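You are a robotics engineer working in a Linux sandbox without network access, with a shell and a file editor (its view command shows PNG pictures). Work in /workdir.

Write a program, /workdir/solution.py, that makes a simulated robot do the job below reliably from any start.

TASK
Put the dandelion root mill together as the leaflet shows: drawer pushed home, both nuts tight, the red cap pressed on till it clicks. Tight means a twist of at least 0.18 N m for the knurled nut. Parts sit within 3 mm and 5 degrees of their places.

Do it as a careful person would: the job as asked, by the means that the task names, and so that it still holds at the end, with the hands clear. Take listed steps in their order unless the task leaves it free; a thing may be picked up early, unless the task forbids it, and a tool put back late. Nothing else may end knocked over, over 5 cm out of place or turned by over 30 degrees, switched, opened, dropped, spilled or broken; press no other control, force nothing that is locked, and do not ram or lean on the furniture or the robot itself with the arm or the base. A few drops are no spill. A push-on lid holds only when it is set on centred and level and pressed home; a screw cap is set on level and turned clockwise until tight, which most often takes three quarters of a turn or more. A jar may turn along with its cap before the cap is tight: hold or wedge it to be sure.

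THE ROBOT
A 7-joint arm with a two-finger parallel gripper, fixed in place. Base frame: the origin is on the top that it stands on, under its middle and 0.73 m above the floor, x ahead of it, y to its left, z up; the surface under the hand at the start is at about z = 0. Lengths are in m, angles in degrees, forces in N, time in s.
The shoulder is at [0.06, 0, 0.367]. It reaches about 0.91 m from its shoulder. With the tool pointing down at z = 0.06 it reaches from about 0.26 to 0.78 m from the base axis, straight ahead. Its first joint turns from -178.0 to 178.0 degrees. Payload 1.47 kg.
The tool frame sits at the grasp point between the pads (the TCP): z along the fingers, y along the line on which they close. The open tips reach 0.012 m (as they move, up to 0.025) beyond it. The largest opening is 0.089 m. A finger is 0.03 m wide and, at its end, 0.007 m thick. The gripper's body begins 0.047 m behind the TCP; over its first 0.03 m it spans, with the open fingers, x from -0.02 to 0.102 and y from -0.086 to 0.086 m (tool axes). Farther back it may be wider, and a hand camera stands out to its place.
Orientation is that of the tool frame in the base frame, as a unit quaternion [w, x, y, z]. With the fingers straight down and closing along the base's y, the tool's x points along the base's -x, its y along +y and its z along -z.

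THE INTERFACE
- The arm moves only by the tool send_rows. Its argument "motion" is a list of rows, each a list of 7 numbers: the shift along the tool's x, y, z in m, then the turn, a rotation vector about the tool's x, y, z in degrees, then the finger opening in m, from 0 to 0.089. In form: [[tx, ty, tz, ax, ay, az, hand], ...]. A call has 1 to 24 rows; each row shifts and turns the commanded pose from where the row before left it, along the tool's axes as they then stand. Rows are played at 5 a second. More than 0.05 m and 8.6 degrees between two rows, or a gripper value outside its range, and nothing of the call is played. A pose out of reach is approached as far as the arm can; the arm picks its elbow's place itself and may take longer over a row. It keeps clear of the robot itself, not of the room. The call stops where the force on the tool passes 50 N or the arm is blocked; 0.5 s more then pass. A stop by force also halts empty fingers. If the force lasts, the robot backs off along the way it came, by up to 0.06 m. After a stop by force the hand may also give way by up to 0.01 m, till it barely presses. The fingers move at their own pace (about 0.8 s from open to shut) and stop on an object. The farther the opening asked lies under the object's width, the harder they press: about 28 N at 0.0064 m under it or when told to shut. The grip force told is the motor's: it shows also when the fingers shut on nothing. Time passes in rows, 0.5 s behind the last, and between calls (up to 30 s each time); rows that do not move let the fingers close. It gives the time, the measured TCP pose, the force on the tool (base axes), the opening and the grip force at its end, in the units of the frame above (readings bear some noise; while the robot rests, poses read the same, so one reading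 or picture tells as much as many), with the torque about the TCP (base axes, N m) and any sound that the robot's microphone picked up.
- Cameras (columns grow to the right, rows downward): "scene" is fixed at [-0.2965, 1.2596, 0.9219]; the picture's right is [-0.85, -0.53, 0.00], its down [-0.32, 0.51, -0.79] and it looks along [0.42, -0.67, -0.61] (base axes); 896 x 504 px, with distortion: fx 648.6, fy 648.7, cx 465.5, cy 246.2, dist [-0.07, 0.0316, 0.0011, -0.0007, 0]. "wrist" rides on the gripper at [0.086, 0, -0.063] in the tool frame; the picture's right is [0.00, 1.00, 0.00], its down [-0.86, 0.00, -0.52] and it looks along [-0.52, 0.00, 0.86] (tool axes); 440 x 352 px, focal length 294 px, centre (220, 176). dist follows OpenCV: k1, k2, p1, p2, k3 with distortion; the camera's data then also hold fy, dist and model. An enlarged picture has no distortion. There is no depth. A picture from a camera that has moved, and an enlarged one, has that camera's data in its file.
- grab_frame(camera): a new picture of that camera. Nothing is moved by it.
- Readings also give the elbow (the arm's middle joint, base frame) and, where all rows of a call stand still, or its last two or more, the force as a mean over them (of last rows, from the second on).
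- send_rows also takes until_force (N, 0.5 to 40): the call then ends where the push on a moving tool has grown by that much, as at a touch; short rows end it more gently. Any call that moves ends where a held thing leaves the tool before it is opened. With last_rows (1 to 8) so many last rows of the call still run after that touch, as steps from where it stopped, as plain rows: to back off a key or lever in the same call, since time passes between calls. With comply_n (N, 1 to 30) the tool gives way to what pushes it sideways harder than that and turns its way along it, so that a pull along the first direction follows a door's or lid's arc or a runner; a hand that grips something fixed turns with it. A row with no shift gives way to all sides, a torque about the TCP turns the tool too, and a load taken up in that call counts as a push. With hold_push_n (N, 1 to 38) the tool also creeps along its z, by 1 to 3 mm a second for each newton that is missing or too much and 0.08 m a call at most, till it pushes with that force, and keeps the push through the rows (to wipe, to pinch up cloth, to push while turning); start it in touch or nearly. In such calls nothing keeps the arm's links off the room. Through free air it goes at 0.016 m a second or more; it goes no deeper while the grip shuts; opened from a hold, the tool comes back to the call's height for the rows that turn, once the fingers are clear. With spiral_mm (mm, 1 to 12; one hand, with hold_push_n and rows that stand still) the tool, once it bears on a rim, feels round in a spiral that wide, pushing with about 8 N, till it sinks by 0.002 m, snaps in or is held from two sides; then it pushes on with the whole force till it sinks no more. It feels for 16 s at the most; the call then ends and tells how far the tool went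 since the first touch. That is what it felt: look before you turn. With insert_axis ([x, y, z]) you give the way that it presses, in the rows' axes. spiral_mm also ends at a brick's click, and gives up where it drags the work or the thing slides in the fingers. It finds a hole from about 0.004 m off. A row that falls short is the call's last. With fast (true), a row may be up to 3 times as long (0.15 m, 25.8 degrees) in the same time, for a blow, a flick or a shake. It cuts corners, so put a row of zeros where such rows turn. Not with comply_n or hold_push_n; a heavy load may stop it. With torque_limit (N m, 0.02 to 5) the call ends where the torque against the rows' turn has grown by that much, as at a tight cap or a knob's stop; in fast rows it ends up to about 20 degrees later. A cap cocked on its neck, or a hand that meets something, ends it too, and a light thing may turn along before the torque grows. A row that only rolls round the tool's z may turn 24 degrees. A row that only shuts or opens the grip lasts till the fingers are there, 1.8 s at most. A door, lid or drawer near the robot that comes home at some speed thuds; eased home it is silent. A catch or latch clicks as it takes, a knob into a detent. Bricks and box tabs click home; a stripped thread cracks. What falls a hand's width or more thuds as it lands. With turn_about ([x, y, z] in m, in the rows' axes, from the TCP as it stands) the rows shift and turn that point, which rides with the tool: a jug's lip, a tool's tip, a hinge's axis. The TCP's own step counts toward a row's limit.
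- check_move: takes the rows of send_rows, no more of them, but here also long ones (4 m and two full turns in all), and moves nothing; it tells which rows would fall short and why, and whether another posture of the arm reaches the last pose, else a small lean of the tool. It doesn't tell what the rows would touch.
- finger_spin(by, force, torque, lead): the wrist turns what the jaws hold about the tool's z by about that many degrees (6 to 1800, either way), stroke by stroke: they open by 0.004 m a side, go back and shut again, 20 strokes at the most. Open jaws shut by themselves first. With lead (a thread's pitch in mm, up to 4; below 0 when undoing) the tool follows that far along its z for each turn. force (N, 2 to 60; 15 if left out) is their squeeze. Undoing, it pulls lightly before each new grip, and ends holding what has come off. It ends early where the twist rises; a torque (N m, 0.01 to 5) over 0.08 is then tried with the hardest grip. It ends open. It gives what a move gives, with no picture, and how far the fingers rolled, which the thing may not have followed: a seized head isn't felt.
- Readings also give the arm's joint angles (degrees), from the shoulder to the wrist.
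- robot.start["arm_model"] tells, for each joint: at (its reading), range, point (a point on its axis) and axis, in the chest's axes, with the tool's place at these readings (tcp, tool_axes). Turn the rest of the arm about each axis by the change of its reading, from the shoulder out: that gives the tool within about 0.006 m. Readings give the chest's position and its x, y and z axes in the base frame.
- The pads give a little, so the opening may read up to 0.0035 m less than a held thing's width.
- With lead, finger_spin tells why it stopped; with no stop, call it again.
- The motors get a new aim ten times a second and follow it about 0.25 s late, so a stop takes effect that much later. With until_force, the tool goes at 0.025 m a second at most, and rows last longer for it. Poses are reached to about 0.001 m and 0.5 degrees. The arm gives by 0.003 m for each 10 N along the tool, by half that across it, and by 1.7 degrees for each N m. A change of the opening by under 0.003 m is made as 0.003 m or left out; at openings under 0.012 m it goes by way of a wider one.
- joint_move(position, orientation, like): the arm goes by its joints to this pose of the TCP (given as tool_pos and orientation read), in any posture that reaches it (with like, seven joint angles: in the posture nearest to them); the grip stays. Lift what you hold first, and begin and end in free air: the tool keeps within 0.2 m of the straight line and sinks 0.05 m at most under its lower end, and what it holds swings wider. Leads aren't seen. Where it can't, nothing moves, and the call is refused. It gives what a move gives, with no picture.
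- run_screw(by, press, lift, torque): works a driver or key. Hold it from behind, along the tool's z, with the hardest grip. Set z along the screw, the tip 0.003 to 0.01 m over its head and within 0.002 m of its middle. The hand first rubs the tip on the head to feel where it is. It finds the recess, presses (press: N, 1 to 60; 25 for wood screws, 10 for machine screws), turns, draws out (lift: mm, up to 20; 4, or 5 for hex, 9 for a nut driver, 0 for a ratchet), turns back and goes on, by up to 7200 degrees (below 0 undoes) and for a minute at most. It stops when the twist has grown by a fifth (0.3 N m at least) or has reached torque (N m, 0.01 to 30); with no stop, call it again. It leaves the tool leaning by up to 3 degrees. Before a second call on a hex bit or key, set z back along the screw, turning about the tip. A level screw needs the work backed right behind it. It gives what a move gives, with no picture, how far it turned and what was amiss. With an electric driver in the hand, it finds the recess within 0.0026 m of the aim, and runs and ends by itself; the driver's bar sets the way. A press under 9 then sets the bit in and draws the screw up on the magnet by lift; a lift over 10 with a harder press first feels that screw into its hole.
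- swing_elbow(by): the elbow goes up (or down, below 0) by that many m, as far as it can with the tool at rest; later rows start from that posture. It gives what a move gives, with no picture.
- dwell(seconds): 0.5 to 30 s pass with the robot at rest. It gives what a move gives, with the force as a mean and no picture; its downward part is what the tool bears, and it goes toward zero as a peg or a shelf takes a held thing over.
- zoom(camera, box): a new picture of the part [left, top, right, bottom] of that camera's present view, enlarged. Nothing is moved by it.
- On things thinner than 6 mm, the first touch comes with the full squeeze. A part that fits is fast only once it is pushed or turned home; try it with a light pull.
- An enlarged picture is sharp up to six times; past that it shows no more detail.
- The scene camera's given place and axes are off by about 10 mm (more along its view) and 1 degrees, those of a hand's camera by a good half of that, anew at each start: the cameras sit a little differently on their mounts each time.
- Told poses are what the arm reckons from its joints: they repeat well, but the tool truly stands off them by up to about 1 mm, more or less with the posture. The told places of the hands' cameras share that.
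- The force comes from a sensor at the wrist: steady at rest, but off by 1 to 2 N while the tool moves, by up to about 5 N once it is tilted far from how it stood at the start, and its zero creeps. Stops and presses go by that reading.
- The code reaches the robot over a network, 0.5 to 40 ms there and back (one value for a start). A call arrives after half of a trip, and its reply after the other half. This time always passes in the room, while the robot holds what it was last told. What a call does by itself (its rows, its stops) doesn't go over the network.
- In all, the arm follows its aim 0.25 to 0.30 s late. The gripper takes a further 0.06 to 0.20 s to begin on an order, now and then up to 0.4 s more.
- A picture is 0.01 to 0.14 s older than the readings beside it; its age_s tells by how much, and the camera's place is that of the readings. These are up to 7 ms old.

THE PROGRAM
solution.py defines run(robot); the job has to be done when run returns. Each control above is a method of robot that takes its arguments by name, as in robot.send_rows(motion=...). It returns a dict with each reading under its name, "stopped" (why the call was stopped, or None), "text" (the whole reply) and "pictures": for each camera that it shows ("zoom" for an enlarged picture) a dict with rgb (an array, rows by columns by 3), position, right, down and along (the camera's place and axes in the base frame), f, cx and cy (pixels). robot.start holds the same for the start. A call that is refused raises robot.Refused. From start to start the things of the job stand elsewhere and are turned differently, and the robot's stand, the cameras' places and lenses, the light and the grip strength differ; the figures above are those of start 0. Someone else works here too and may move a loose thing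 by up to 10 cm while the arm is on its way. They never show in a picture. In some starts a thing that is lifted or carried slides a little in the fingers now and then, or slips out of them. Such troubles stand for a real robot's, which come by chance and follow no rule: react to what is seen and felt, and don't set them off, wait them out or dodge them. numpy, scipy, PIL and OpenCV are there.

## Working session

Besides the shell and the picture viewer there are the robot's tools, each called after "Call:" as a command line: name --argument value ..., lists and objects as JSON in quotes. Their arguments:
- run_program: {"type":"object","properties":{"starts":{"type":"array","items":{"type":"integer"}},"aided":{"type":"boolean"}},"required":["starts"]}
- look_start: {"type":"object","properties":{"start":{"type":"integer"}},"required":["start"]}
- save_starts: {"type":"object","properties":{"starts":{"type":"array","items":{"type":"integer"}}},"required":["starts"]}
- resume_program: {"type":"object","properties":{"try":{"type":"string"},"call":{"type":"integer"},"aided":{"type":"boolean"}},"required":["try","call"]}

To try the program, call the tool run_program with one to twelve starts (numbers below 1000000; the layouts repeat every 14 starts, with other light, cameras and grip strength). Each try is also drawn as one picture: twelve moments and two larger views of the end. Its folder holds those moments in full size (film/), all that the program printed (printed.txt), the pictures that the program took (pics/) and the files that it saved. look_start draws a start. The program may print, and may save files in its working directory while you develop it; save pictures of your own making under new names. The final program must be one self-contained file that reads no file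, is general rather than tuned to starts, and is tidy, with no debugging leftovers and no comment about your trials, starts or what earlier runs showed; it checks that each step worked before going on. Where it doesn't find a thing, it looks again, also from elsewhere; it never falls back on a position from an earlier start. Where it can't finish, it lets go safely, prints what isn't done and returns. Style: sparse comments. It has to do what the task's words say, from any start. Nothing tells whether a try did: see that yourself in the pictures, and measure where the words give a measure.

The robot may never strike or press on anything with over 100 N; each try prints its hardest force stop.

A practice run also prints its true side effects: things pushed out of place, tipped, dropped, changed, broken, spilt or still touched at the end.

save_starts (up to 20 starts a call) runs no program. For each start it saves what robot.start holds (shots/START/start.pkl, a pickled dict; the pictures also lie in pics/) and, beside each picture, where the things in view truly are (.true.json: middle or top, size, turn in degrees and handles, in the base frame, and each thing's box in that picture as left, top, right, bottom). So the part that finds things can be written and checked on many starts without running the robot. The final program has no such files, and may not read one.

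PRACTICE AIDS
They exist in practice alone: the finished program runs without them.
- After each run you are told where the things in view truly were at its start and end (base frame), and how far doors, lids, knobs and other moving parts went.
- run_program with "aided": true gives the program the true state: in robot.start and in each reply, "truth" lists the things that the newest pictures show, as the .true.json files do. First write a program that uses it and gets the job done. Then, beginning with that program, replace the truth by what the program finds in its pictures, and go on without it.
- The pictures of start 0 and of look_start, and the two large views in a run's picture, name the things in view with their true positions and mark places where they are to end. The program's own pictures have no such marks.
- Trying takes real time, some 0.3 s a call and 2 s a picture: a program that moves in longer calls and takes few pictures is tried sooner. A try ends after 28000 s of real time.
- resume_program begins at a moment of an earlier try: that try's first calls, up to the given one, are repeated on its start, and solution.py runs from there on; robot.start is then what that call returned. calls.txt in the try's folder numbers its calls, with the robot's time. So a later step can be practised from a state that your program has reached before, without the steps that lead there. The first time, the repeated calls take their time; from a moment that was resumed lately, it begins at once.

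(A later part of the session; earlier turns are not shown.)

```bash
cd /workdir && cat src/d_arm.py src/c_vision.py
```

```text
# ---------------------------------------------------------------- the arm

OPEN = 89.0


class Kinematics:
    """The arm's chain, solved with the elbow up."""

    def __init__(self, start):
        model = start["arm_model"]
        chest = frame(np.array(start["chest position"]) * 1000)
        self.zero = np.array(model["at"])
        self.points = apply(chest, np.array(model["point"]) * 1000)
        self.axes = unit(model["axis"])
        self.tool = chest @ frame(np.array(model["tcp"]) * 1000, Rotation.from_matrix(np.array(model["tool_axes"]).T).as_matrix())
        self.hub = self.points[0] * (1, 1, 0)

    def forward(self, joints):
        pose, points, axes = np.eye(4), [], []
        turns = Rotation.from_rotvec(self.axes * (joints - self.zero)[:, None], degrees=True).as_matrix()
        for point, axis, turn in zip(self.points, self.axes, turns):
            points.append(apply(pose, point))
            axes.append(pose[:3, :3] @ axis)
            pose = pose @ frame(point - turn @ point, turn)
        return pose @ self.tool, np.array(points), np.array(axes)

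    def bearing(self, point):
        return azimuth(point - self.hub)

    def roll(self, pose):
        """About what the last joint reads at this pose."""
        return wrap(self.bearing(pose[:3, 3]) - azimuth(np.cross(UP, pose[:3, 1])))

    def solve(self, pose):
        """Joint angles for a pose, or None where they would lie near a limit."""
        joints = np.array([self.bearing(pose[:3, 3]), 20.0, 0, 105, 0, 55, self.roll(pose)])
        free = [0, 1, 3, 4, 5, 6]
        for _ in range(25):
            tool, points, axes = self.forward(joints)
            error = np.r_[pose[:3, 3] - tool[:3, 3], np.radians(rotvec(pose @ inverse(tool))) * 300]
            if np.abs(error).max() < 0.5:
                usable = 36 < joints[3] < 175 and -80 < joints[5] < 150 and abs(joints[6]) < 150
                return joints if usable and joints[1] < 110 and abs(joints[4]) < 80 else None
            jacobian = np.c_[np.cross(axes, tool[:3, 3] - points), axes * 300][free].T
            step = np.degrees(np.linalg.solve(jacobian.T @ jacobian + 30 * np.eye(6), jacobian.T @ error))
            joints[free] += step * min(1.0, 25 / np.abs(step).max())
        return None


class Arm:
    """Turns poses in the base frame into the robot's rows and keeps its last readings."""

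    def __init__(self, robot):
        self.robot = robot
        self.chain = Kinematics(robot.start)
        self.opening, self.clicks = OPEN, 0
        self.read(robot.start)
        self.aim = self.pose

    def read(self, reply):
        w, x, y, z = reply["orientation"]
        self.pose = frame(np.array(reply["tool_pos"]) * 1000, Rotation.from_quat([x, y, z, w]).as_matrix())
        self.force, self.torque = np.array(reply["ft_force"]), np.array(reply["ft_torque"])
        self.gap, self.grip = reply["finger_gap"] * 1000, reply["finger_force"]
        self.joints = np.array(reply["joint angles"])
        self.stopped, self.text = reply["stopped"], reply["text"]
        self.clicks += any(line.startswith("heard") and ("click" in line or "snap" in line) for line in self.text.splitlines())

    def follow(self, poses, step=40.0, turn=8.0, **options):
        """Goes through the poses in straight lines; tells whether it got to the end without a stop."""
        rows, last = [], self.aim
        for pose in poses:
            way, swing = pose[:3, 3] - last[:3, 3], rotvec(inverse(last) @ pose)
            count = int(np.ceil(max(np.linalg.norm(way) / step, np.linalg.norm(swing) / turn, 1e-6)))
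            for k in range(count):
                axes = last[:3, :3] @ rotation(swing * k / count)
                rows.append([*(way @ axes / count / 1000), *(swing / count)])
            last = pose
        for k in range(0, len(rows), 24):
            self.send(rows[k:k + 24], **options)
            if self.stopped:
                return False
        arrived = apart(self.pose, last) < 5 and np.linalg.norm(rotvec(inverse(last) @ self.pose)) < 3
        self.aim = self.pose if not arrived and "out of reach" in self.text else last
        return arrived

    def send(self, rows, **options):
        motion = [[float(v) for v in (*row, self.opening / 1000)] for row in rows]
        self.read(self.robot.send_rows(motion=motion, **options))
        if self.stopped or "hold_push_n" in options:
            self.aim = self.pose

    def move(self, pose, **options):
        return self.follow([pose], **options)

    def dwell(self):
        self.read(self.robot.dwell(seconds=0.5))

    def rest(self):
        """Lets the arm settle in free air; later moves count from where it then stands."""
        self.dwell()
        self.aim = self.pose

    def lift_elbow(self):
        if abs(self.joints[2]) > 20 and self.joints[1] > 10:
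            self.read(self.robot.swing_elbow(by=0.3))

    def fingers(self, opening):
        self.opening = float(np.clip(opening, 0, OPEN))
        self.send([[0] * 6])

    def feel_round(self):
        """Pushes straight down in a small spiral till what it holds sinks in."""
        self.send([[0] * 6], hold_push_n=9, spiral_mm=4, insert_axis=[float(v) for v in -UP @ self.aim[:3, :3]])

    def spin(self, by, torque):
        """Screws down what stands between the fingers; tells whether the twist rose to the torque."""
        self.read(self.robot.finger_spin(by=float(by), force=15, torque=torque, lead=float(np.sign(by))))
        self.aim, self.opening = self.pose, self.gap
        return "rose to the torque" in self.text

    def swing(self, pose):
        """Goes to a pose in free air by the joints, into the elbow-up posture."""
        x, y, z, w = Rotation.from_matrix(pose[:3, :3]).as_quat()
        self.read(self.robot.joint_move(position=[float(v) for v in pose[:3, 3] / 1000],
                                        orientation=[float(v) for v in (w, x, y, z)],
                                        like=[float(v) for v in self.chain.solve(pose)]))
        self.aim = self.pose

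    def drawn_in(self, pose):
        """A pose high up and within easy reach, at the same bearing, with the fingers down."""
        out, roll = pose[:3, 3] - self.chain.hub, np.clip(self.chain.roll(pose), -120, 120)
        place = self.chain.hub + heading(azimuth(out)) * np.clip(np.hypot(*out[:2]), 380, 480) + UP * 340
        return tool_down(place, azimuth(out) - roll)

    def arc(self, start, end):
        """Poses from start to end round the arm's foot, such that the last joint stays in its range."""
        ends = []
        for pose in (start, end):
            out = pose[:3, 3] - self.chain.hub
            bearing, roll = self.chain.bearing(pose[:3, 3]), self.chain.roll(pose)
            lean = rotvec(inverse(tool_down(pose[:3, 3], bearing - roll)) @ pose)
            ends.append(np.r_[np.hypot(out[0], out[1]), out[2], bearing, roll, lean])
        turned = abs((ends[1] - ends[0])[2] - (ends[1] - ends[0])[3])
        count = int(max(apart(start, end) / 36, turned / 7, np.linalg.norm((ends[1] - ends[0])[4:]) / 7)) + 1
        return [tool_down(self.chain.hub + heading(v[2]) * v[0] + UP * v[1], v[2] - v[3]) @ frame(turn=v[4:])
                for v in np.linspace(*ends, count + 1)[1:]]


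# ---------------------------------------------------------------- pictures

class View:
    """A picture and its camera. `mount` is the camera's true pose relative to its told one."""

    def __init__(self, picture, mount=None, screens=()):
        rgb = np.asarray(picture["rgb"], np.float32)
        self.f, self.centre = picture["f"], np.array([picture["cx"], picture["cy"]])
        if picture.get("dist") is not None:
            lens = np.array([[self.f, 0, self.centre[0]], [0, picture["fy"], self.centre[1]], [0, 0, 1]])
            ideal = np.array([[self.f, 0, self.centre[0]], [0, self.f, self.centre[1]], [0, 0, 1]])
            rgb = cv2.undistort(rgb, lens, np.array(picture["dist"], float), None, ideal)
        self.picture, self.image = picture, cv2.GaussianBlur(rgb, (0, 0), 0.6) + 20
        self.size = np.array(rgb.shape[1::-1])
        axes = np.array([picture["right"], picture["down"], picture["along"]]).T
        self.told = frame(np.array(picture["position"]) * 1000, Rotation.from_matrix(axes).as_matrix())
        self.mount = np.eye(4) if mount is None else mount
        self.screens = list(screens)

    @property
    def pose(self):
        return self.told @ self.mount

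    @property
    def eye(self):
        return self.pose[:3, 3]

    def project(self, points, pose=None):
        local = apply(inverse(self.pose if pose is None else pose), points)
        return local[..., :2] / np.maximum(local[..., 2:], 1.0) * self.f + self.centre - 0.5

    def holds(self, pixels, margin=2):
        return ((pixels >= margin) & (pixels <= self.size - 1 - margin)).all(-1)

    def shows(self, points, others=()):
        seen = self.holds(self.project(points))
        for model, pose in [*self.screens, *others]:
            if seen.any():
                back = inverse(pose)
                seen[seen] = ~model.blocks(apply(back, points[seen]), apply(back, self.eye))
        return seen

    def sample(self, pixels):
        maps = np.ascontiguousarray(pixels, np.float32).reshape(len(pixels), -1, 2)
        values = cv2.remap(self.image, maps, None, cv2.INTER_LINEAR, borderMode=cv2.BORDER_REPLICATE)
        return values.reshape(*pixels.shape[:-1], 3)


class Trace:
    """The visible edges of one model in one view, and where the picture has edges near them."""

    def __init__(self, view, model, pose, others=()):
        self.view = view
        points, tangents = model.edges(apply(inverse(pose), view.eye))
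        seen = view.shows(apply(pose, points), others)
        self.points, self.tangents, self.share = points[seen], tangents[seen], seen.mean()

    def match(self, pose, reach):
        view, world = self.view, apply(pose, self.points)
        pixels = view.project(world)
        along = unit(view.project(apply(pose, self.points + 0.1 * self.tangents)) - pixels)
        self.normals = along[:, ::-1] * (1, -1)
        self.grain = np.linalg.norm(world - view.eye, axis=1).mean() / view.f
        self.reach = max(reach, 2 * self.grain)
        span = np.ceil(self.reach / self.grain) + 2
        steps = np.arange(-span, span + 0.1, 0.5)
        lines = pixels[:, None] + steps[None, :, None] * self.normals[:, None]
        strips = [view.sample(lines + k * along[:, None]) for k in (-1.5, 0, 1.5)]
        profile = np.mean(strips, 0)
        across = np.linalg.norm(profile[:, 2:] - profile[:, :-2], axis=2)
        lengthwise = np.linalg.norm(strips[2] - strips[0], axis=2)[:, 2:-2] / 3
        before, here, after = across[:, :-2], across[:, 1:-1], across[:, 2:]
        contrast = here / profile[:, 2:-2].mean(2)
        peak = (here >= before) & (here > after) & (contrast > 0.015) & (here > 2 * lengthwise)
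        peak &= view.holds(lines[:, 2:-2], 1)
        offsets = steps[2:-2] + 0.25 * (before - after) / np.minimum(before - 2 * here + after, -1e-6)
        merit = peak * contrast / (contrast + 0.08) * np.exp(-(offsets * self.grain / self.reach) ** 2)
        best = (np.arange(len(pixels)), merit.argmax(1))
        self.strength = peak[best] * contrast[best] / (contrast[best] + 0.05)
        self.targets = pixels + np.where(peak[best], offsets[best], 0)[:, None] * self.normals

    def errors(self, pose, camera=None):
        pixels = self.view.project(apply(pose, self.points), camera)
        return ((pixels - self.targets) * self.normals).sum(1) * self.grain

    def agrees(self, pose):
        return (self.strength > 0.3) & (np.abs(self.errors(pose)) < max(0.8 * self.grain, 0.35))


def solve(residuals, traces, x, spreads):
    """One robust Gauss-Newton round from x; `spreads` tells how far each unknown is likely to lie from zero."""
    weights = np.concatenate([t.strength * 20 / (len(t.points) + 40) / (0.05 + 0.2 * t.grain) ** 2 for t in traces])
    widths = np.concatenate([np.full(len(t.points), 0.6 * t.reach) for t in traces])
    base, prior = residuals(x), 1 / np.square(spreads)
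    jacobian = np.array([residuals(x + 0.01 * d) - base for d in np.eye(len(x))]).T / 0.01
    step = np.zeros(len(x))
    for _ in range(8):
        w = weights / (1 + ((base + jacobian @ step) / widths) ** 2) ** 2
        step = -np.linalg.solve(jacobian.T @ (jacobian * w[:, None]) + np.diag(prior), jacobian.T @ (w * base) + prior * x)
    return x + step


def agreement(traces, pose):
    return float(np.concatenate([t.agrees(pose) for t in traces]).mean())


FIXED = 1e-4
FLAT = (30, 30, 0.7, FIXED, FIXED, 20)
SHARE = itemgetter(1)


def crosswise(step):
    return [(0, 0), (-step, 0), (step, 0), (0, -step), (0, step)]


def fit(model, pose, views, reach=4.0, spreads=FLAT, others=(), about=None):
    """Moves a model onto the pictures' edges; gives its pose and the share of its edges that were met.

    `spreads` holds its freedom to shift and to turn, in the frame `about` (its own by default).
    """
    about = pose if about is None else about
    local = inverse(about) @ pose

    def moved(d):
        return about @ frame(d[:3], d[3:]) @ local

    x, traces = np.zeros(6), []
    for k, r in enumerate([reach, reach] + [r for r in (12, 8, 5, 3, 2, 1.2, 0.8, 0.6) if r < reach]):
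        if k % 3 == 0:
            traces = [t for t in (Trace(v, model, moved(x), others) for v in views) if len(t.points) > 8]
        if not traces:
            return pose, 0.0
        for t in traces:
            t.match(moved(x), r)
        x = solve(lambda d: np.concatenate([t.errors(moved(d)) for t in traces]), traces, x, spreads)
    return moved(x), agreement(traces, moved(x))


def fit_mount(mill, sightings, mount):
    """Fits the mill and the hand camera's mounting together; `mount` is changed in place.

    sightings: views, each with the mill's pose as fitted to it alone.
    """
    x, spreads = np.zeros(12), (30, 30, 1, FIXED, FIXED, 20, 8, 8, 20, 1, 1, 1)
    for reach in (1.5, 1.5, 1.2, 0.8, 0.6):
        traces = [Trace(view, IRONWORK, pose) for view, pose in sightings]
        for t, (_, pose) in zip(traces, sightings):
            t.match(pose, reach)

        def residuals(d):
            return np.concatenate([t.errors(mill @ frame(d[:3], d[3:6]), t.view.told @ frame(d[6:9], d[9:])) for t in traces])

        for width in (50, 10, 3, reach):
            for t in traces:
                t.reach = width
            x = solve(residuals, traces, x, spreads)
        mount[:] = frame(x[6:9], x[9:])
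        sightings = [(view, mill @ frame(x[:3], x[3:6])) for view, _ in sightings]
    return sightings[0][1], agreement(traces, sightings[0][1])


# ---------------------------------------------------------------- searching

CELL = 1.5


def likeness(colour, rgb, bench):
    """How well colours suit a named one, from 0 to 1. They are judged against the bench's, whatever the light."""
    c = np.log(rgb / bench)
    light, red, yellow = c.mean(-1), c[..., 0] - c[..., 1], c[..., 1] - c[..., 2]
    margin = {
        "red": lambda: np.minimum((red - 0.12) / 0.04, (0.1 - yellow) / 0.04),
        "brown": lambda: np.minimum((-0.2 - light) / 0.08, (red - 0.01) / 0.02),
        "pine": lambda: np.minimum((red + yellow - 0.03) / 0.03, (light + 0.45) / 0.08),
        "iron": lambda: np.minimum((-0.06 - red - yellow) / 0.03, (0.2 - light) / 0.08),
        "pale": lambda: np.minimum((-0.03 - red - yellow) / 0.03, (light + 0.05) / 0.1),
        "brass": lambda: np.maximum((yellow - 0.17) / 0.05, (light - 0.35) / 0.08),
    }[colour]()
    return 1 / (1 + np.exp(-np.clip(margin, -20, 20)))


class Plan:
    """A view laid flat at any height, over a square of the bench."""

    def __init__(self, view, middle, half):
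        self.view, self.layers = view, {}
        ticks = np.arange(-half, half + CELL, CELL)
        grid = np.stack(np.meshgrid(middle[0] + ticks, middle[1] + ticks), -1)
        inside = view.holds(view.project(np.dstack([grid, np.full(grid.shape[:2], 30.0)])), -10)
        rows, columns = np.flatnonzero(inside.any(1)), np.flatnonzero(inside.any(0))
        self.grid = grid[rows[0]:rows[-1] + 1, columns[0]:columns[-1] + 1] if inside.sum() > 100 else None

    def layer(self, z, skip):
        """The colours, and the edges' directions as doubled angles, at every skip-th cell."""
        if (z, skip) not in self.layers:
            pixels = self.view.project(np.dstack([self.grid, np.full(self.grid.shape[:2], float(z))]))
            rgb = self.view.sample(pixels)
            smooth = cv2.GaussianBlur(np.log(rgb), (0, 0), 0.6)
            gx, gy = (cv2.Sobel(smooth, cv2.CV_32F, *d, scale=1 / 8) for d in ((1, 0), (0, 1)))
            field = np.dstack([(gy * gy - gx * gx).sum(2), -2 * (gx * gy).sum(2)])
            field *= (self.view.holds(pixels) / ((gx * gx + gy * gy).sum(2) + 0.06 ** 2))[..., None]
            field = cv2.GaussianBlur(field.astype(np.float32), (0, 0), 0.3 + 0.4 * skip)
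            self.layers[z, skip] = rgb[::skip, ::skip], field[::skip, ::skip]
        return self.layers[z, skip]


def correlate(image, points, values, skip):
    cells = np.round(points[:, :2] / (CELL * skip)).astype(int)
    half = np.abs(cells).max()
    kernel = np.zeros((2 * half + 1,) * 2, np.float32)
    np.add.at(kernel, (cells[:, 1] + half, cells[:, 0] + half), values)
    return cv2.filter2D(np.asarray(image, np.float32), -1, kernel, borderType=cv2.BORDER_CONSTANT)


def search(kind, plan, bench=None, count=3, yaws=None, floor=0.0):
    """The poses where a kind's outline and colour match a plan best."""
    if plan.grid is None:
        return []
    skip = 2 if kind.model.radius > 45 else 1
    grid, middle = plan.grid[::skip, ::skip], kind.model.middle * (1, 1, 0)
    if yaws is None:
        yaws = np.arange(0, kind.period, 5 * (3 - skip)) if kind.period else [0]
    total = sum(len(points) for _, points, _ in kind.outline)
    if kind.paint:
        spots = np.array(kind.paint[1], float) - middle
        painted = likeness(kind.paint[0], plan.layer(floor + spots[0, 2], skip)[0], bench)
    best, best_yaw = np.zeros(grid.shape[:2]), np.zeros(grid.shape[:2])
    for yaw in yaws:
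        score = 0
        for z, points, tangents in kind.outline:
            field, turned = plan.layer(floor + z, skip)[1], apply(at(yaw=yaw), points - middle)
            doubled = 2 * (np.arctan2(tangents[:, 1], tangents[:, 0]) + np.radians(yaw))
            score += correlate(field[..., 0], turned, np.cos(doubled) / total, skip)
            score += correlate(field[..., 1], turned, np.sin(doubled) / total, skip)
        if kind.paint:
            score *= correlate(painted, apply(at(yaw=yaw), spots), 1 / len(spots), skip)
        best_yaw[score > best] = yaw
        best = np.maximum(best, score)
    poses = []
    while len(poses) < count and best.max() > 0.06:
        cell = np.unravel_index(best.argmax(), best.shape)
        poses.append(at(*grid[cell], floor, best_yaw[cell]) @ frame(-middle))
        best[np.linalg.norm(grid - grid[cell], axis=2) < 0.6 * kind.model.radius + 6] = 0
    return poses


def rate(kind, pose, view, bench, others):
    """Fits a guess in one view; gives its merit and pose. The merit is None where the view shows too little of it."""
    if Trace(view, kind.model, pose, others).share < 0.6:
        return None, pose
    pose, share = fit(kind.model, pose, [view], 3, FLAT, others)
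    spots = apply(pose, kind.paint[1])
    spots = spots[view.shows(spots, others)]
    painted = likeness(kind.paint[0], view.sample(view.project(spots)), bench).mean() if len(spots) else 0.5
    return float(share * (0.4 + 0.6 * painted)), pose


def sightings_of(kind, plans, bench, others):
    """The places where a kind may stand, best first, each with its mean merit in the views that show it."""
    found, middle = [], np.mean(kind.paint[1], 0)
    turns = [frame(middle, (0, 0, yaw)) @ frame(-middle) for yaw in kind.mistakes]
    for plan in plans:
        for guess in [g @ turn for g in search(kind, plan, bench) for turn in turns]:
            if any(apart(guess, pose) < 6 and merit > 0.55 for merit, pose in found):
                continue
            if any(overlap(kind.model, guess, *other) for other in others):
                continue
            merit, guess = rate(kind, guess, plan.view, bench, others)
            if merit and merit > 0.3:
                rated = [rate(kind, guess, p.view, bench, others)[0] for p in plans if p is not plan]
                found.append((float(np.mean([merit] + [m for m in rated if m is not None])), guess))
    return sorted(found, key=lambda f: -f[0])


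LOOSE = (30, 30, 10, 1.5, 1.5, 20)


def find_mill(view, middle, half, yaws=None):
    """The best fit of the mill in one view, with its share of met edges. The camera's told height may be far off."""
    plan = Plan(view, middle, half)
    guesses = [pose for floor in (-20, 0, 20) for pose in search(MILL, plan, None, 1 if yaws else 2, yaws, floor)]
    fits = [fit(MILL.model, pose @ at(yaw=yaw), [view], 6, LOOSE) for pose in guesses for yaw in (0, 90, 180, 270)]
    return max(fits, key=SHARE, default=(None, 0.0))


def find_leaflet(view, near):
    """The leaning white board: where the inside of its border is brightest against the outside."""
    slant = unit([0, 145, 265])
    border = [((x, h), (0, k)) for x in np.linspace(-180, 180, 7) for h, k in ((0, -1), (302, 1))]
    border += [((k * 210, h), (k, 0)) for h in np.linspace(30, 270, 6) for k in (-1, 1)]
    bands = np.array([[(x + 14 * s * dx) * np.array([1, 0, 0]) + (h + 14 * s * dh) * slant for (x, h), (dx, dh) in border]
                      for s in (-1, 1)])
    pale = np.log(cv2.dilate(view.image.min(2), np.ones((3, 3))))
    ticks = np.arange(-450, 451, 12)
    places = np.array([near + (x, y, 0) for x in ticks for y in ticks if np.hypot(x, y) < 450])
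    best = (0.0, None)
    for yaw in range(0, 360, 4):
        pixels = view.project(places[:, None, None] + apply(at(yaw=yaw), bands))
        columns, rows = np.clip(pixels, 0, view.size - 1).astype(int).transpose(3, 0, 1, 2)
        steps = np.minimum(pale[rows, columns][:, 0] - pale[rows, columns][:, 1], 0.35) * view.holds(pixels).all(1)
        k = steps.mean(1).argmax()
        best = max(best, (steps[k].mean(), at(*places[k], yaw)), key=lambda b: b[0])
    return fit(LEAFLET, best[1], [view], 15, (30, 30, FIXED, FIXED, FIXED, 10))[0] if best[0] > 0.15 else None
```

```bash
cd /workdir && cat src/a_geom.py src/b_models.py
```

```text
"""Puts the dandelion root mill together in the order of its leaflet.

Every thing is found by fitting a solid model to the edges in the cameras' pictures.
Lengths are in mm, angles in degrees, forces in N; poses are 4 x 4 matrices in the base frame.
"""
from functools import lru_cache
from operator import itemgetter

import cv2
import numpy as np
from scipy.spatial.transform import Rotation

# ---------------------------------------------------------------- geometry

UP = np.array([0.0, 0.0, 1.0])
FAR = 1e5


def rotation(vector):
    return Rotation.from_rotvec(np.asarray(vector, float), degrees=True).as_matrix()


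def rotvec(matrix):
    return Rotation.from_matrix(matrix[:3, :3]).as_rotvec(degrees=True)


def frame(position=(0, 0, 0), turn=(0, 0, 0)):
    pose = np.eye(4)
    pose[:3, :3] = turn if np.ndim(turn) == 2 else rotation(turn)
    pose[:3, 3] = position
    return pose


def at(x=0.0, y=0.0, z=0.0, yaw=0.0):
    return frame((x, y, z), (0, 0, yaw))


def inverse(pose):
    return frame(-pose[:3, :3].T @ pose[:3, 3], pose[:3, :3].T)


def apply(pose, points):
    return np.asarray(points, float) @ pose[:3, :3].T + pose[:3, 3]


def shifted(pose, by):
    return frame(by) @ pose


def raised(pose, by):
    return shifted(pose, (0, 0, by))


def unit(vector):
    vector = np.asarray(vector, float)
    return vector / (np.linalg.norm(vector, axis=-1, keepdims=True) + 1e-12)


def wrap(angle, period=360.0):
    return (angle + period / 2) % period - period / 2


def azimuth(vector):
    return float(np.degrees(np.arctan2(vector[1], vector[0])))


def heading(angle):
    return np.array([np.cos(np.radians(angle)), np.sin(np.radians(angle)), 0.0])


def yaw_of(pose):
    return azimuth(pose[:3, 0])


def lean_of(pose):
    return float(np.degrees(np.arccos(np.clip(pose[2, 2], -1, 1))))


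def upright(pose, z=0.0):
    return at(*pose[:2, 3], z, yaw_of(pose))


def apart(a, b):
    return float(np.linalg.norm(a[:3, 3] - b[:3, 3]))


def tool_down(position, side, pitch=0.0):
    """Fingers down with the camera toward the azimuth `side`; a positive pitch turns them away from it."""
    return at(*position, side) @ frame(turn=(180, 0, 0)) @ frame(turn=(0, -pitch, 0))


# ---------------------------------------------------------------- solids

class Prism:
    """A convex polygon, counter-clockwise, drawn out from z0 to z1."""

    def __init__(self, corners, z0, z1, pose=None, rims=(0, 1)):
        self.corners, self.z, self.rims = np.array(corners, float), (z0, z1), rims
        self.pose = np.eye(4) if pose is None else pose
        self.back = inverse(self.pose)
        self.sides = np.roll(self.corners, -1, 0) - self.corners
        self.normals = unit(self.sides)[:, ::-1] * (1, -1)
        self.offsets = (self.normals * self.corners).sum(1)

    def distance(self, points):
        p = apply(self.back, points)
        across = (p[..., :2] @ self.normals.T - self.offsets).max(-1)
        return np.maximum(across, np.maximum(self.z[0] - p[..., 2], p[..., 2] - self.z[1]))

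    def edges(self, eye, step):
        lines = [((*c, self.z[k]), (*(c + s), self.z[k])) for k in self.rims for c, s in zip(self.corners, self.sides)]
        if eye is not None and len(self.rims) == 2:
            lines += [((*c, self.z[0]), (*c, self.z[1])) for c in self.corners]
        return sample_lines(lines, step, self.pose)


class Round:
    """A cylinder or cone frustum about z."""

    def __init__(self, radius, z0, z1, pose=None, rims=(0, 1), top_radius=None, flanks=True):
        self.r = (radius, radius if top_radius is None else top_radius)
        self.z, self.rims, self.flanks = (z0, z1), rims, flanks
        self.pose = np.eye(4) if pose is None else pose
        self.back = inverse(self.pose)

    def distance(self, points):
        p = apply(self.back, points)
        across = np.hypot(p[..., 0], p[..., 1]) - np.interp(p[..., 2], self.z, self.r)
        return np.maximum(across, np.maximum(self.z[0] - p[..., 2], p[..., 2] - self.z[1]))

    def edges(self, eye, step):
        lines = []
        for k in self.rims:
            count = max(10, int(2 * np.pi * self.r[k] / step))
            half = np.pi / count
            a = np.arange(count + 1) * 2 * half
            ring = np.c_[np.cos(a), np.sin(a)] * self.r[k] / np.cos(half)
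            lines += [((*p, self.z[k]), (*q, self.z[k])) for p, q in zip(ring, ring[1:])]
        if eye is not None and self.flanks:
            e = apply(self.back, eye)
            slope = (self.r[1] - self.r[0]) / (self.z[1] - self.z[0])
            grazing = (self.r[0] + slope * (e[2] - self.z[0])) / max(np.hypot(e[0], e[1]), 1e-6)
            for sign in (-1, 1) if abs(grazing) < 0.9 else ():
                d = heading(azimuth(e) + sign * np.degrees(np.arccos(grazing)))
                lines.append((d * self.r[0] + UP * self.z[0], d * self.r[1] + UP * self.z[1]))
        return sample_lines(lines, step, self.pose)


class Board:
    """A box with rounded edges, which show only where they form its outline."""

    def __init__(self, x0, x1, y0, y1, z0, z1, rounding=1.5):
        self.sharp, self.r = box(x0, x1, y0, y1, z0, z1), rounding
        self.centre = np.array([x0 + x1, y0 + y1, z0 + z1]) / 2
        self.core = np.abs([x1 - x0, y1 - y0, z1 - z0]) / 2 - rounding

    def distance(self, points):
        q = np.abs(points - self.centre) - self.core
        return np.linalg.norm(np.maximum(q, 0), axis=-1) + np.minimum(q.max(-1), 0) - self.r

    def edges(self, eye, step):
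        if np.linalg.norm(eye) > FAR / 2:
            return self.sharp.edges(eye, step)
        lines = []
        for k in range(3):
            along, b, c = np.roll(np.eye(3), -k, 0)
            for out in (b + c, b - c, c - b, -b - c):
                middle = self.centre + out * self.core
                normal = unit(np.cross(along, eye - middle))
                normal *= np.sign(normal @ out)
                if (normal * out).min() > -1e-6:
                    lines.append([middle + self.r * normal + end * along * self.core for end in (-1, 1)])
        return sample_lines(lines, step, np.eye(4))


def sample_lines(lines, step, pose):
    if not lines:
        return np.zeros((0, 3)), np.zeros((0, 3))
    start, end = np.array(lines, float).transpose(1, 0, 2)
    counts = np.maximum(1, (np.linalg.norm(end - start, axis=1) / step - 0.2).astype(int))
    which = np.repeat(np.arange(len(lines)), counts)
    share = (np.arange(len(which)) - (np.cumsum(counts) - counts)[which] + 0.5) / counts[which]
    points = start[which] + (end - start)[which] * share[:, None]
    return apply(pose, points), unit(end - start)[which] @ pose[:3, :3].T


def box(x0, x1, y0, y1, z0, z1, **options):
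    return Prism([(x0, y0), (x1, y0), (x1, y1), (x0, y1)], z0, z1, **options)


def square(width, z0, z1, **options):
    return box(-width / 2, width / 2, -width / 2, width / 2, z0, z1, **options)


def hexagon(flats, z0, z1, **options):
    return Prism([heading(30 + 60 * k)[:2] * flats / np.sqrt(3) for k in range(6)], z0, z1, **options)


class Model:
    """Solids less holes, with the spacing at which its edges are sampled."""

    def __init__(self, solids, holes=(), step=2.0):
        self.solids, self.holes, self.step = list(solids), list(holes), step
        self.cloud = np.vstack([s.edges(np.array([FAR, 0, FAR]), 2.5 * step)[0] for s in self.solids])
        self.middle = (self.cloud.min(0) + self.cloud.max(0)) / 2
        self.radius = np.linalg.norm(self.cloud - self.middle, axis=1).max()

    def distance(self, points):
        d = np.min([s.distance(points) for s in self.solids], 0)
        for hole in self.holes:
            d = np.maximum(d, -hole.distance(points))
        return d

    def blocks(self, points, eye):
        """Tells which of the points this model hides from the eye."""
        rays = unit(eye - points)
        nearest = ((self.middle - points) * rays).sum(1)
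        depth = np.maximum(0.8, nearest - self.radius)
        end = np.minimum(np.linalg.norm(eye - points, axis=1), nearest + self.radius)
        passing = np.linalg.norm(points + rays * nearest[:, None] - self.middle, axis=1)
        live, hidden = np.flatnonzero((passing < self.radius) & (depth < end)), np.zeros(len(points), bool)
        while len(live):
            d = self.distance(points[live] + rays[live] * depth[live, None])
            hidden[live] = d < -0.1
            depth[live] += np.maximum(d * 0.9, 0.8)
            live = live[~hidden[live] & (depth[live] < end[live])]
        return hidden

    def edges(self, eye=None):
        """Points and tangents of the edges, only the visible ones where an eye is given."""
        found = [s.edges(eye, self.step) for s in self.solids] + [h.edges(None, self.step) for h in self.holes]
        points, tangents = (np.vstack(v) for v in zip(*found))
        keep = self.distance(points) > -0.1
        for hole in self.holes:
            keep &= hole.distance(points) > -0.1
        points, tangents = points[keep], tangents[keep]
        if eye is None:
            return points, tangents
        seen = ~self.blocks(points, eye)
        return points[seen], tangents[seen]


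def clearance(a, pose_a, b, pose_b):
    """A lower bound of the distance between two models, below zero where they overlap."""
    between = inverse(pose_b) @ pose_a
    rough = np.linalg.norm(apply(between, a.middle) - b.middle) - a.radius - b.radius
    if rough > 40:
        return rough
    return min(b.distance(apply(between, a.cloud)).min(), a.distance(apply(inverse(between), b.cloud)).min())


def overlap(a, pose_a, b, pose_b):
    """Tells whether two models stand in each other."""
    between = np.linalg.norm(apply(pose_a, a.middle) - apply(pose_b, b.middle))
    return between < 10 or clearance(a, raised(pose_a, 1), b, pose_b) < -4



# ---------------------------------------------------------------- the things

STUD_X, STUD_TOP, DECK, SOCKET, FOOT = 47.0, 149.5, 82.0, 74.0, 9.7
FORWARD = frame(turn=(90, 0, 0))
ON_EDGE = frame(turn=np.array([[0.0, 0, 1], [1, 0, 0], [0, 1, 0]]))


def bore(radius, z0, z1, **options):
    return Round(radius, z0 - 0.01, z1 + 0.01, **options)


def ring_of(radius, z, count=12):
    return [heading(360 * k / count) * radius + UP * z for k in range(count)]


class Kind:
    """One sort of thing. Its frame stands on the bench, z up.

    period: the yaw after which it looks the same, 0 if round. levels: heights of the edges seen from above.
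    paint: a colour and points that show it. grips: those that it is fitted with. spare_grips: those that only move it.
    mistakes: yaws at which its outline looks nearly the same.
    """

    def __init__(self, name, model, period, levels, paint=None, grips=(), spare_grips=(), mistakes=(0,)):
        self.name, self.model, self.period, self.paint = name, model, period, paint
        self.grips, self.spare_grips, self.mistakes = list(grips), list(spare_grips), mistakes
        points, tangents = model.edges(UP * FAR)
        flat = np.abs(tangents[:, 2]) < 0.1
        chosen = [flat & (np.abs(points[:, 2] - z) < 0.3) for z in levels]
        self.outline = [(z, points[c], tangents[c]) for z, c in zip(levels, chosen)]
        self.height = model.cloud[:, 2].max()


class Grip:
    """Where the finger tips go, the width between them, and the camera's possible sides (None: any)."""

    def __init__(self, point, width, sides=None):
        self.point, self.width = np.array(point, float), width
        self.sides = range(0, 360, 15) if sides is None else sides


def mill_model(wood):
    """The wooden parts have rounded edges, so close fits leave their rims out."""
    return Model([box(-60, 60, -52, 57, 62, DECK), box(-79.5, 79.5, -84.5, 64.5, 0, FOOT, rims=wood)]
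                 + [box(*sorted((k * 43, k * 58)), -50, 55, FOOT, 62, rims=wood) for k in (-1, 1)]
                 + [Round(2.85, DECK, STUD_TOP, at(k * STUD_X), rims=(1,)) for k in (-1, 1)]
                 + [Round(4, FOOT, 12, at(x, y), rims=(1,), flanks=False) for x in (-70, 70) for y in (-70, 55)],
                 [hexagon(40.6, SOCKET, DECK + 0.01), bore(4, 62, SOCKET, rims=(1,))]
                 + [bore(1.75, 62, SOCKET, pose=frame(p), rims=(1,)) for p in ring_of(13.5, 0, 8)], 2.5)


MILL = Kind("mill", mill_model((0, 1)), 360, (FOOT, 12, DECK))
IRONWORK = mill_model(())

KNOB = at(z=20) @ FORWARD
DRAWER = Kind("drawer", Model(
    [Board(k * 37.35, k * 41.6, 0, 89.8, 0, 44, 1.9) for k in (-1, 1)] + [Board(-41.6, 41.6, *y, 0, 44, 1.9) for y in ((-3, 4.3), (85.4, 89.8))]
    + [box(-38, 38, 3, 86, 0, 6, rims=()), Board(-50.2, 50.2, -7, 0, 0, 48.4, 1.4), Round(5.1, 7, 15.5, KNOB, ()),
       Round(5.1, 15.5, 18, KNOB, (), 9, False), Round(9, 18, 27.1, KNOB, (1,))],
    [box(-37.35, 37.35, 4.3, 85.4, 6, 20, rims=(0,))]),
    360, (44, 48.4), ("brown", [(x, y, 44) for x in (-25, 0, 25) for y in (20, 45, 70)]),
    [Grip((x, -1.4, 33), 11.3, (0, 180)) for x in (20, -20)],
    [Grip((0, 87.6, 23), 4.5, (0, 180))] + [Grip((x, y, 23), 4.5, (90, 270)) for x in (-39.5, 39.5) for y in (45, 25, 65)],
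    (0, 90, 180, 270))

BURR = Kind("ring burr", Model([hexagon(40, 0, 21)], [bore(14.3, 0, 21)], 1.5),
            60, (21,), ("pale", ring_of(17, 21)), [Grip((0, 0, 10.5), 40, range(30, 390, 60))],
            [Grip((0, 0, 3), 40, range(30, 390, 60))])

SPINDLE = Kind("spindle", Model(
    [Round(3.7, 0, 8, rims=(), flanks=False), Round(12.05, 8, 21, top_radius=12.6, rims=(0,), flanks=False),
     Round(12.6, 21, 32, top_radius=5.2, rims=(1,), flanks=False), Round(5, 32, 70, rims=()),
     Round(5, 70, 98, rims=(1,), flanks=False), square(7.05, 98, 112.2),
     Round(2, 112.2, 120, rims=()), Round(2, 120, 121, top_radius=1.2, rims=(1,))], step=1.0),
    90, (), None, [Grip((0, 0, 78), 10, range(0, 360, 90))])

SPINDLE_TIP = Model([Round(5, 90, 98, rims=(1,), flanks=False), square(7.05, 98, 112.2), Round(2, 112.2, 114, rims=(), flanks=False),
                     Round(2, 114, 120, rims=()), Round(2, 120, 121, top_radius=1.2, rims=(1,))], step=0.6)

HOLDER = Kind("spindle holder", Model(
    [square(60, 0, 20), Round(12.3, 20, 33, top_radius=11.8, rims=(0,)), Round(11.8, 33, 44, top_radius=5.2, rims=()),
     Round(5, 44, 109.5), square(7.05, 109.5, 124.2), Round(2, 124.2, 133, rims=(1,))], step=2.0),
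    90, (20,), ("pine", ring_of(22, 20)))

EMPTY_HOLDER = Model([square(60, 0, 20)])

HOPPER = Kind("hopper", Model([Round(27.2, 0, 20, rims=(0,)), Round(27.2, 20, 46, top_radius=29.85, rims=(1,))],
                              [bore(24.35, 0, 20, rims=(0,)), bore(24.35, 20, 46, top_radius=26.93, rims=(1,))]),
              0, (46,), ("red", ring_of(28.4, 46)), [Grip((0, 0, 35), 59.5)], [Grip((0, 0, 24), 59.5)])

BRIDGE = Kind("bridge", Model([box(-60, 60, -11, 11, 0, 8), Round(10.5, 8, 20)],
                              [bore(5.25, 0, 20)] + [bore(3.65, 0, 8, pose=at(k * STUD_X)) for k in (-1, 1)], 1.5),
              180, (8, 20), ("iron", [(x, y, 8) for x in (-55, -35, -22, 22, 35, 55) for y in (-6, 6)]),
              [Grip((0, 0, 2), 22, (0, 180))], [Grip((0, 0, 10), 21)])

NUT = Kind("nut", Model([Round(7, 0, 5.3, rims=(), flanks=False), Round(12.8, 5.3, 14, rims=(0,)),
                         Round(12.25, 14, 15, rims=(1,), flanks=False)], [bore(3.3, 0, 15)], 1.0),
           0, (15,), ("brass", ring_of(8, 15)), [Grip((0, 0, 5), 25.5)], [Grip((0, 0, 2), 25.5)])

COLLAR = Kind("collar", Model([Round(10, 0, 16)], [bore(5.35, 0, 16)], 1.0),
              0, (16,), ("pale", ring_of(7.7, 16)), [Grip((0, 0, 4), 20)])

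CRANK = Kind("crank", Model(
    [square(21.7, 0, 12.8), box(10.85, 87.2, -7, 7, 0, 3.8), Round(6, 3.8, 20.5, at(77.8), (), 12.1),
     Round(12.1, 20.5, 31.2, at(77.8), (1,), 11.9), Round(11.9, 31.2, 34, at(77.8), (), 6, False)],
    [square(7.6, -0.01, 12.81)], 1.5),
    360, (3.8, 12.8, 31.2), ("iron", [(x, 0, 3.8) for x in range(15, 60, 6)]),
    [Grip((0, 0, 2), 22, (0, 180))], [Grip((35, 0, 1), 14, (0, 180)), Grip((0, 0, 5.5), 22, (90, 270))], (0, 180))

CAP = Kind("cap", Model([Round(9, 0, 14.3), Round(9, 14.3, 17, top_radius=4, rims=(), flanks=False)], step=1.0),
           0, (14.3,), ("red", ring_of(5, 16.5)), [Grip((0, 0, 3), 18)])

DRAWER_WAY = Model([box(-56, 56, -182, -80, 0, 60)], step=3)
LEAFLET = Model([Prism([(0, 0), (5, 0), (149, 262), (145, 265)], -210, 210, ON_EDGE)], step=6)
BEHIND_LEAFLET = Model([Prism([(0, 0), (195, 0), (155, 267), (143, 267)], -212, 212, ON_EDGE)], step=8)
WALL = Model([box(-1200, 1200, 200, 300, 0, 900)], step=60)
STAND = Model([box(-137, 138, -117, 218, 66, 102), Round(65, 0, 430, at(60)), Round(36, 102, 1100, at(-100, 180))], step=4)


def tip_depth(gap):
    """How far the finger tips reach beyond the TCP: the fingers hang on a parallel linkage."""
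    return float(np.sqrt(55 ** 2 - (gap / 2 - 8.9) ** 2) - 30)


def finger_boxes(gap, boxes):
    return [box(-half, half, *sorted((k * (gap / 2 + y0), k * (gap / 2 + y1))), tip_depth(gap) - z0, tip_depth(gap) - z1)
            for k in (-1, 1) for half, y0, y1, z0, z1 in boxes]


FINGER = [(15, 0, 7, 38, 0), (9, 7, 13, 38, 10), (16, 3, 19, 54, 38), (12, 17, 35, 72, 52)]


@lru_cache(None)
def pads(gap):
    return Model(finger_boxes(gap, FINGER[:1]), step=1.5)


@lru_cache(None)
def finger_screen(gap):
    return Model(finger_boxes(gap, [(x + 1, y0 - 0.6, y1 + 1, z0 + 1, z1 - 1) for x, y0, y1, z0, z1 in FINGER]), step=4)


@lru_cache(None)
def hand(gap):
    wide = max(52, gap / 2 + 42)
    body = [box(-20, 20, -52, 52, -95, -47), box(-12, 12, -wide, wide, -95, -50), box(-38, 38, -52, 52, -155, -85),
            box(-58, -20, -23, 23, -135, -85), box(68, 110, -22, 22, -105, -52), box(35, 80, -12, 12, -150, -85),
            Round(56, -300, -155)]
    return Model(finger_boxes(gap, FINGER) + body, step=3)
```

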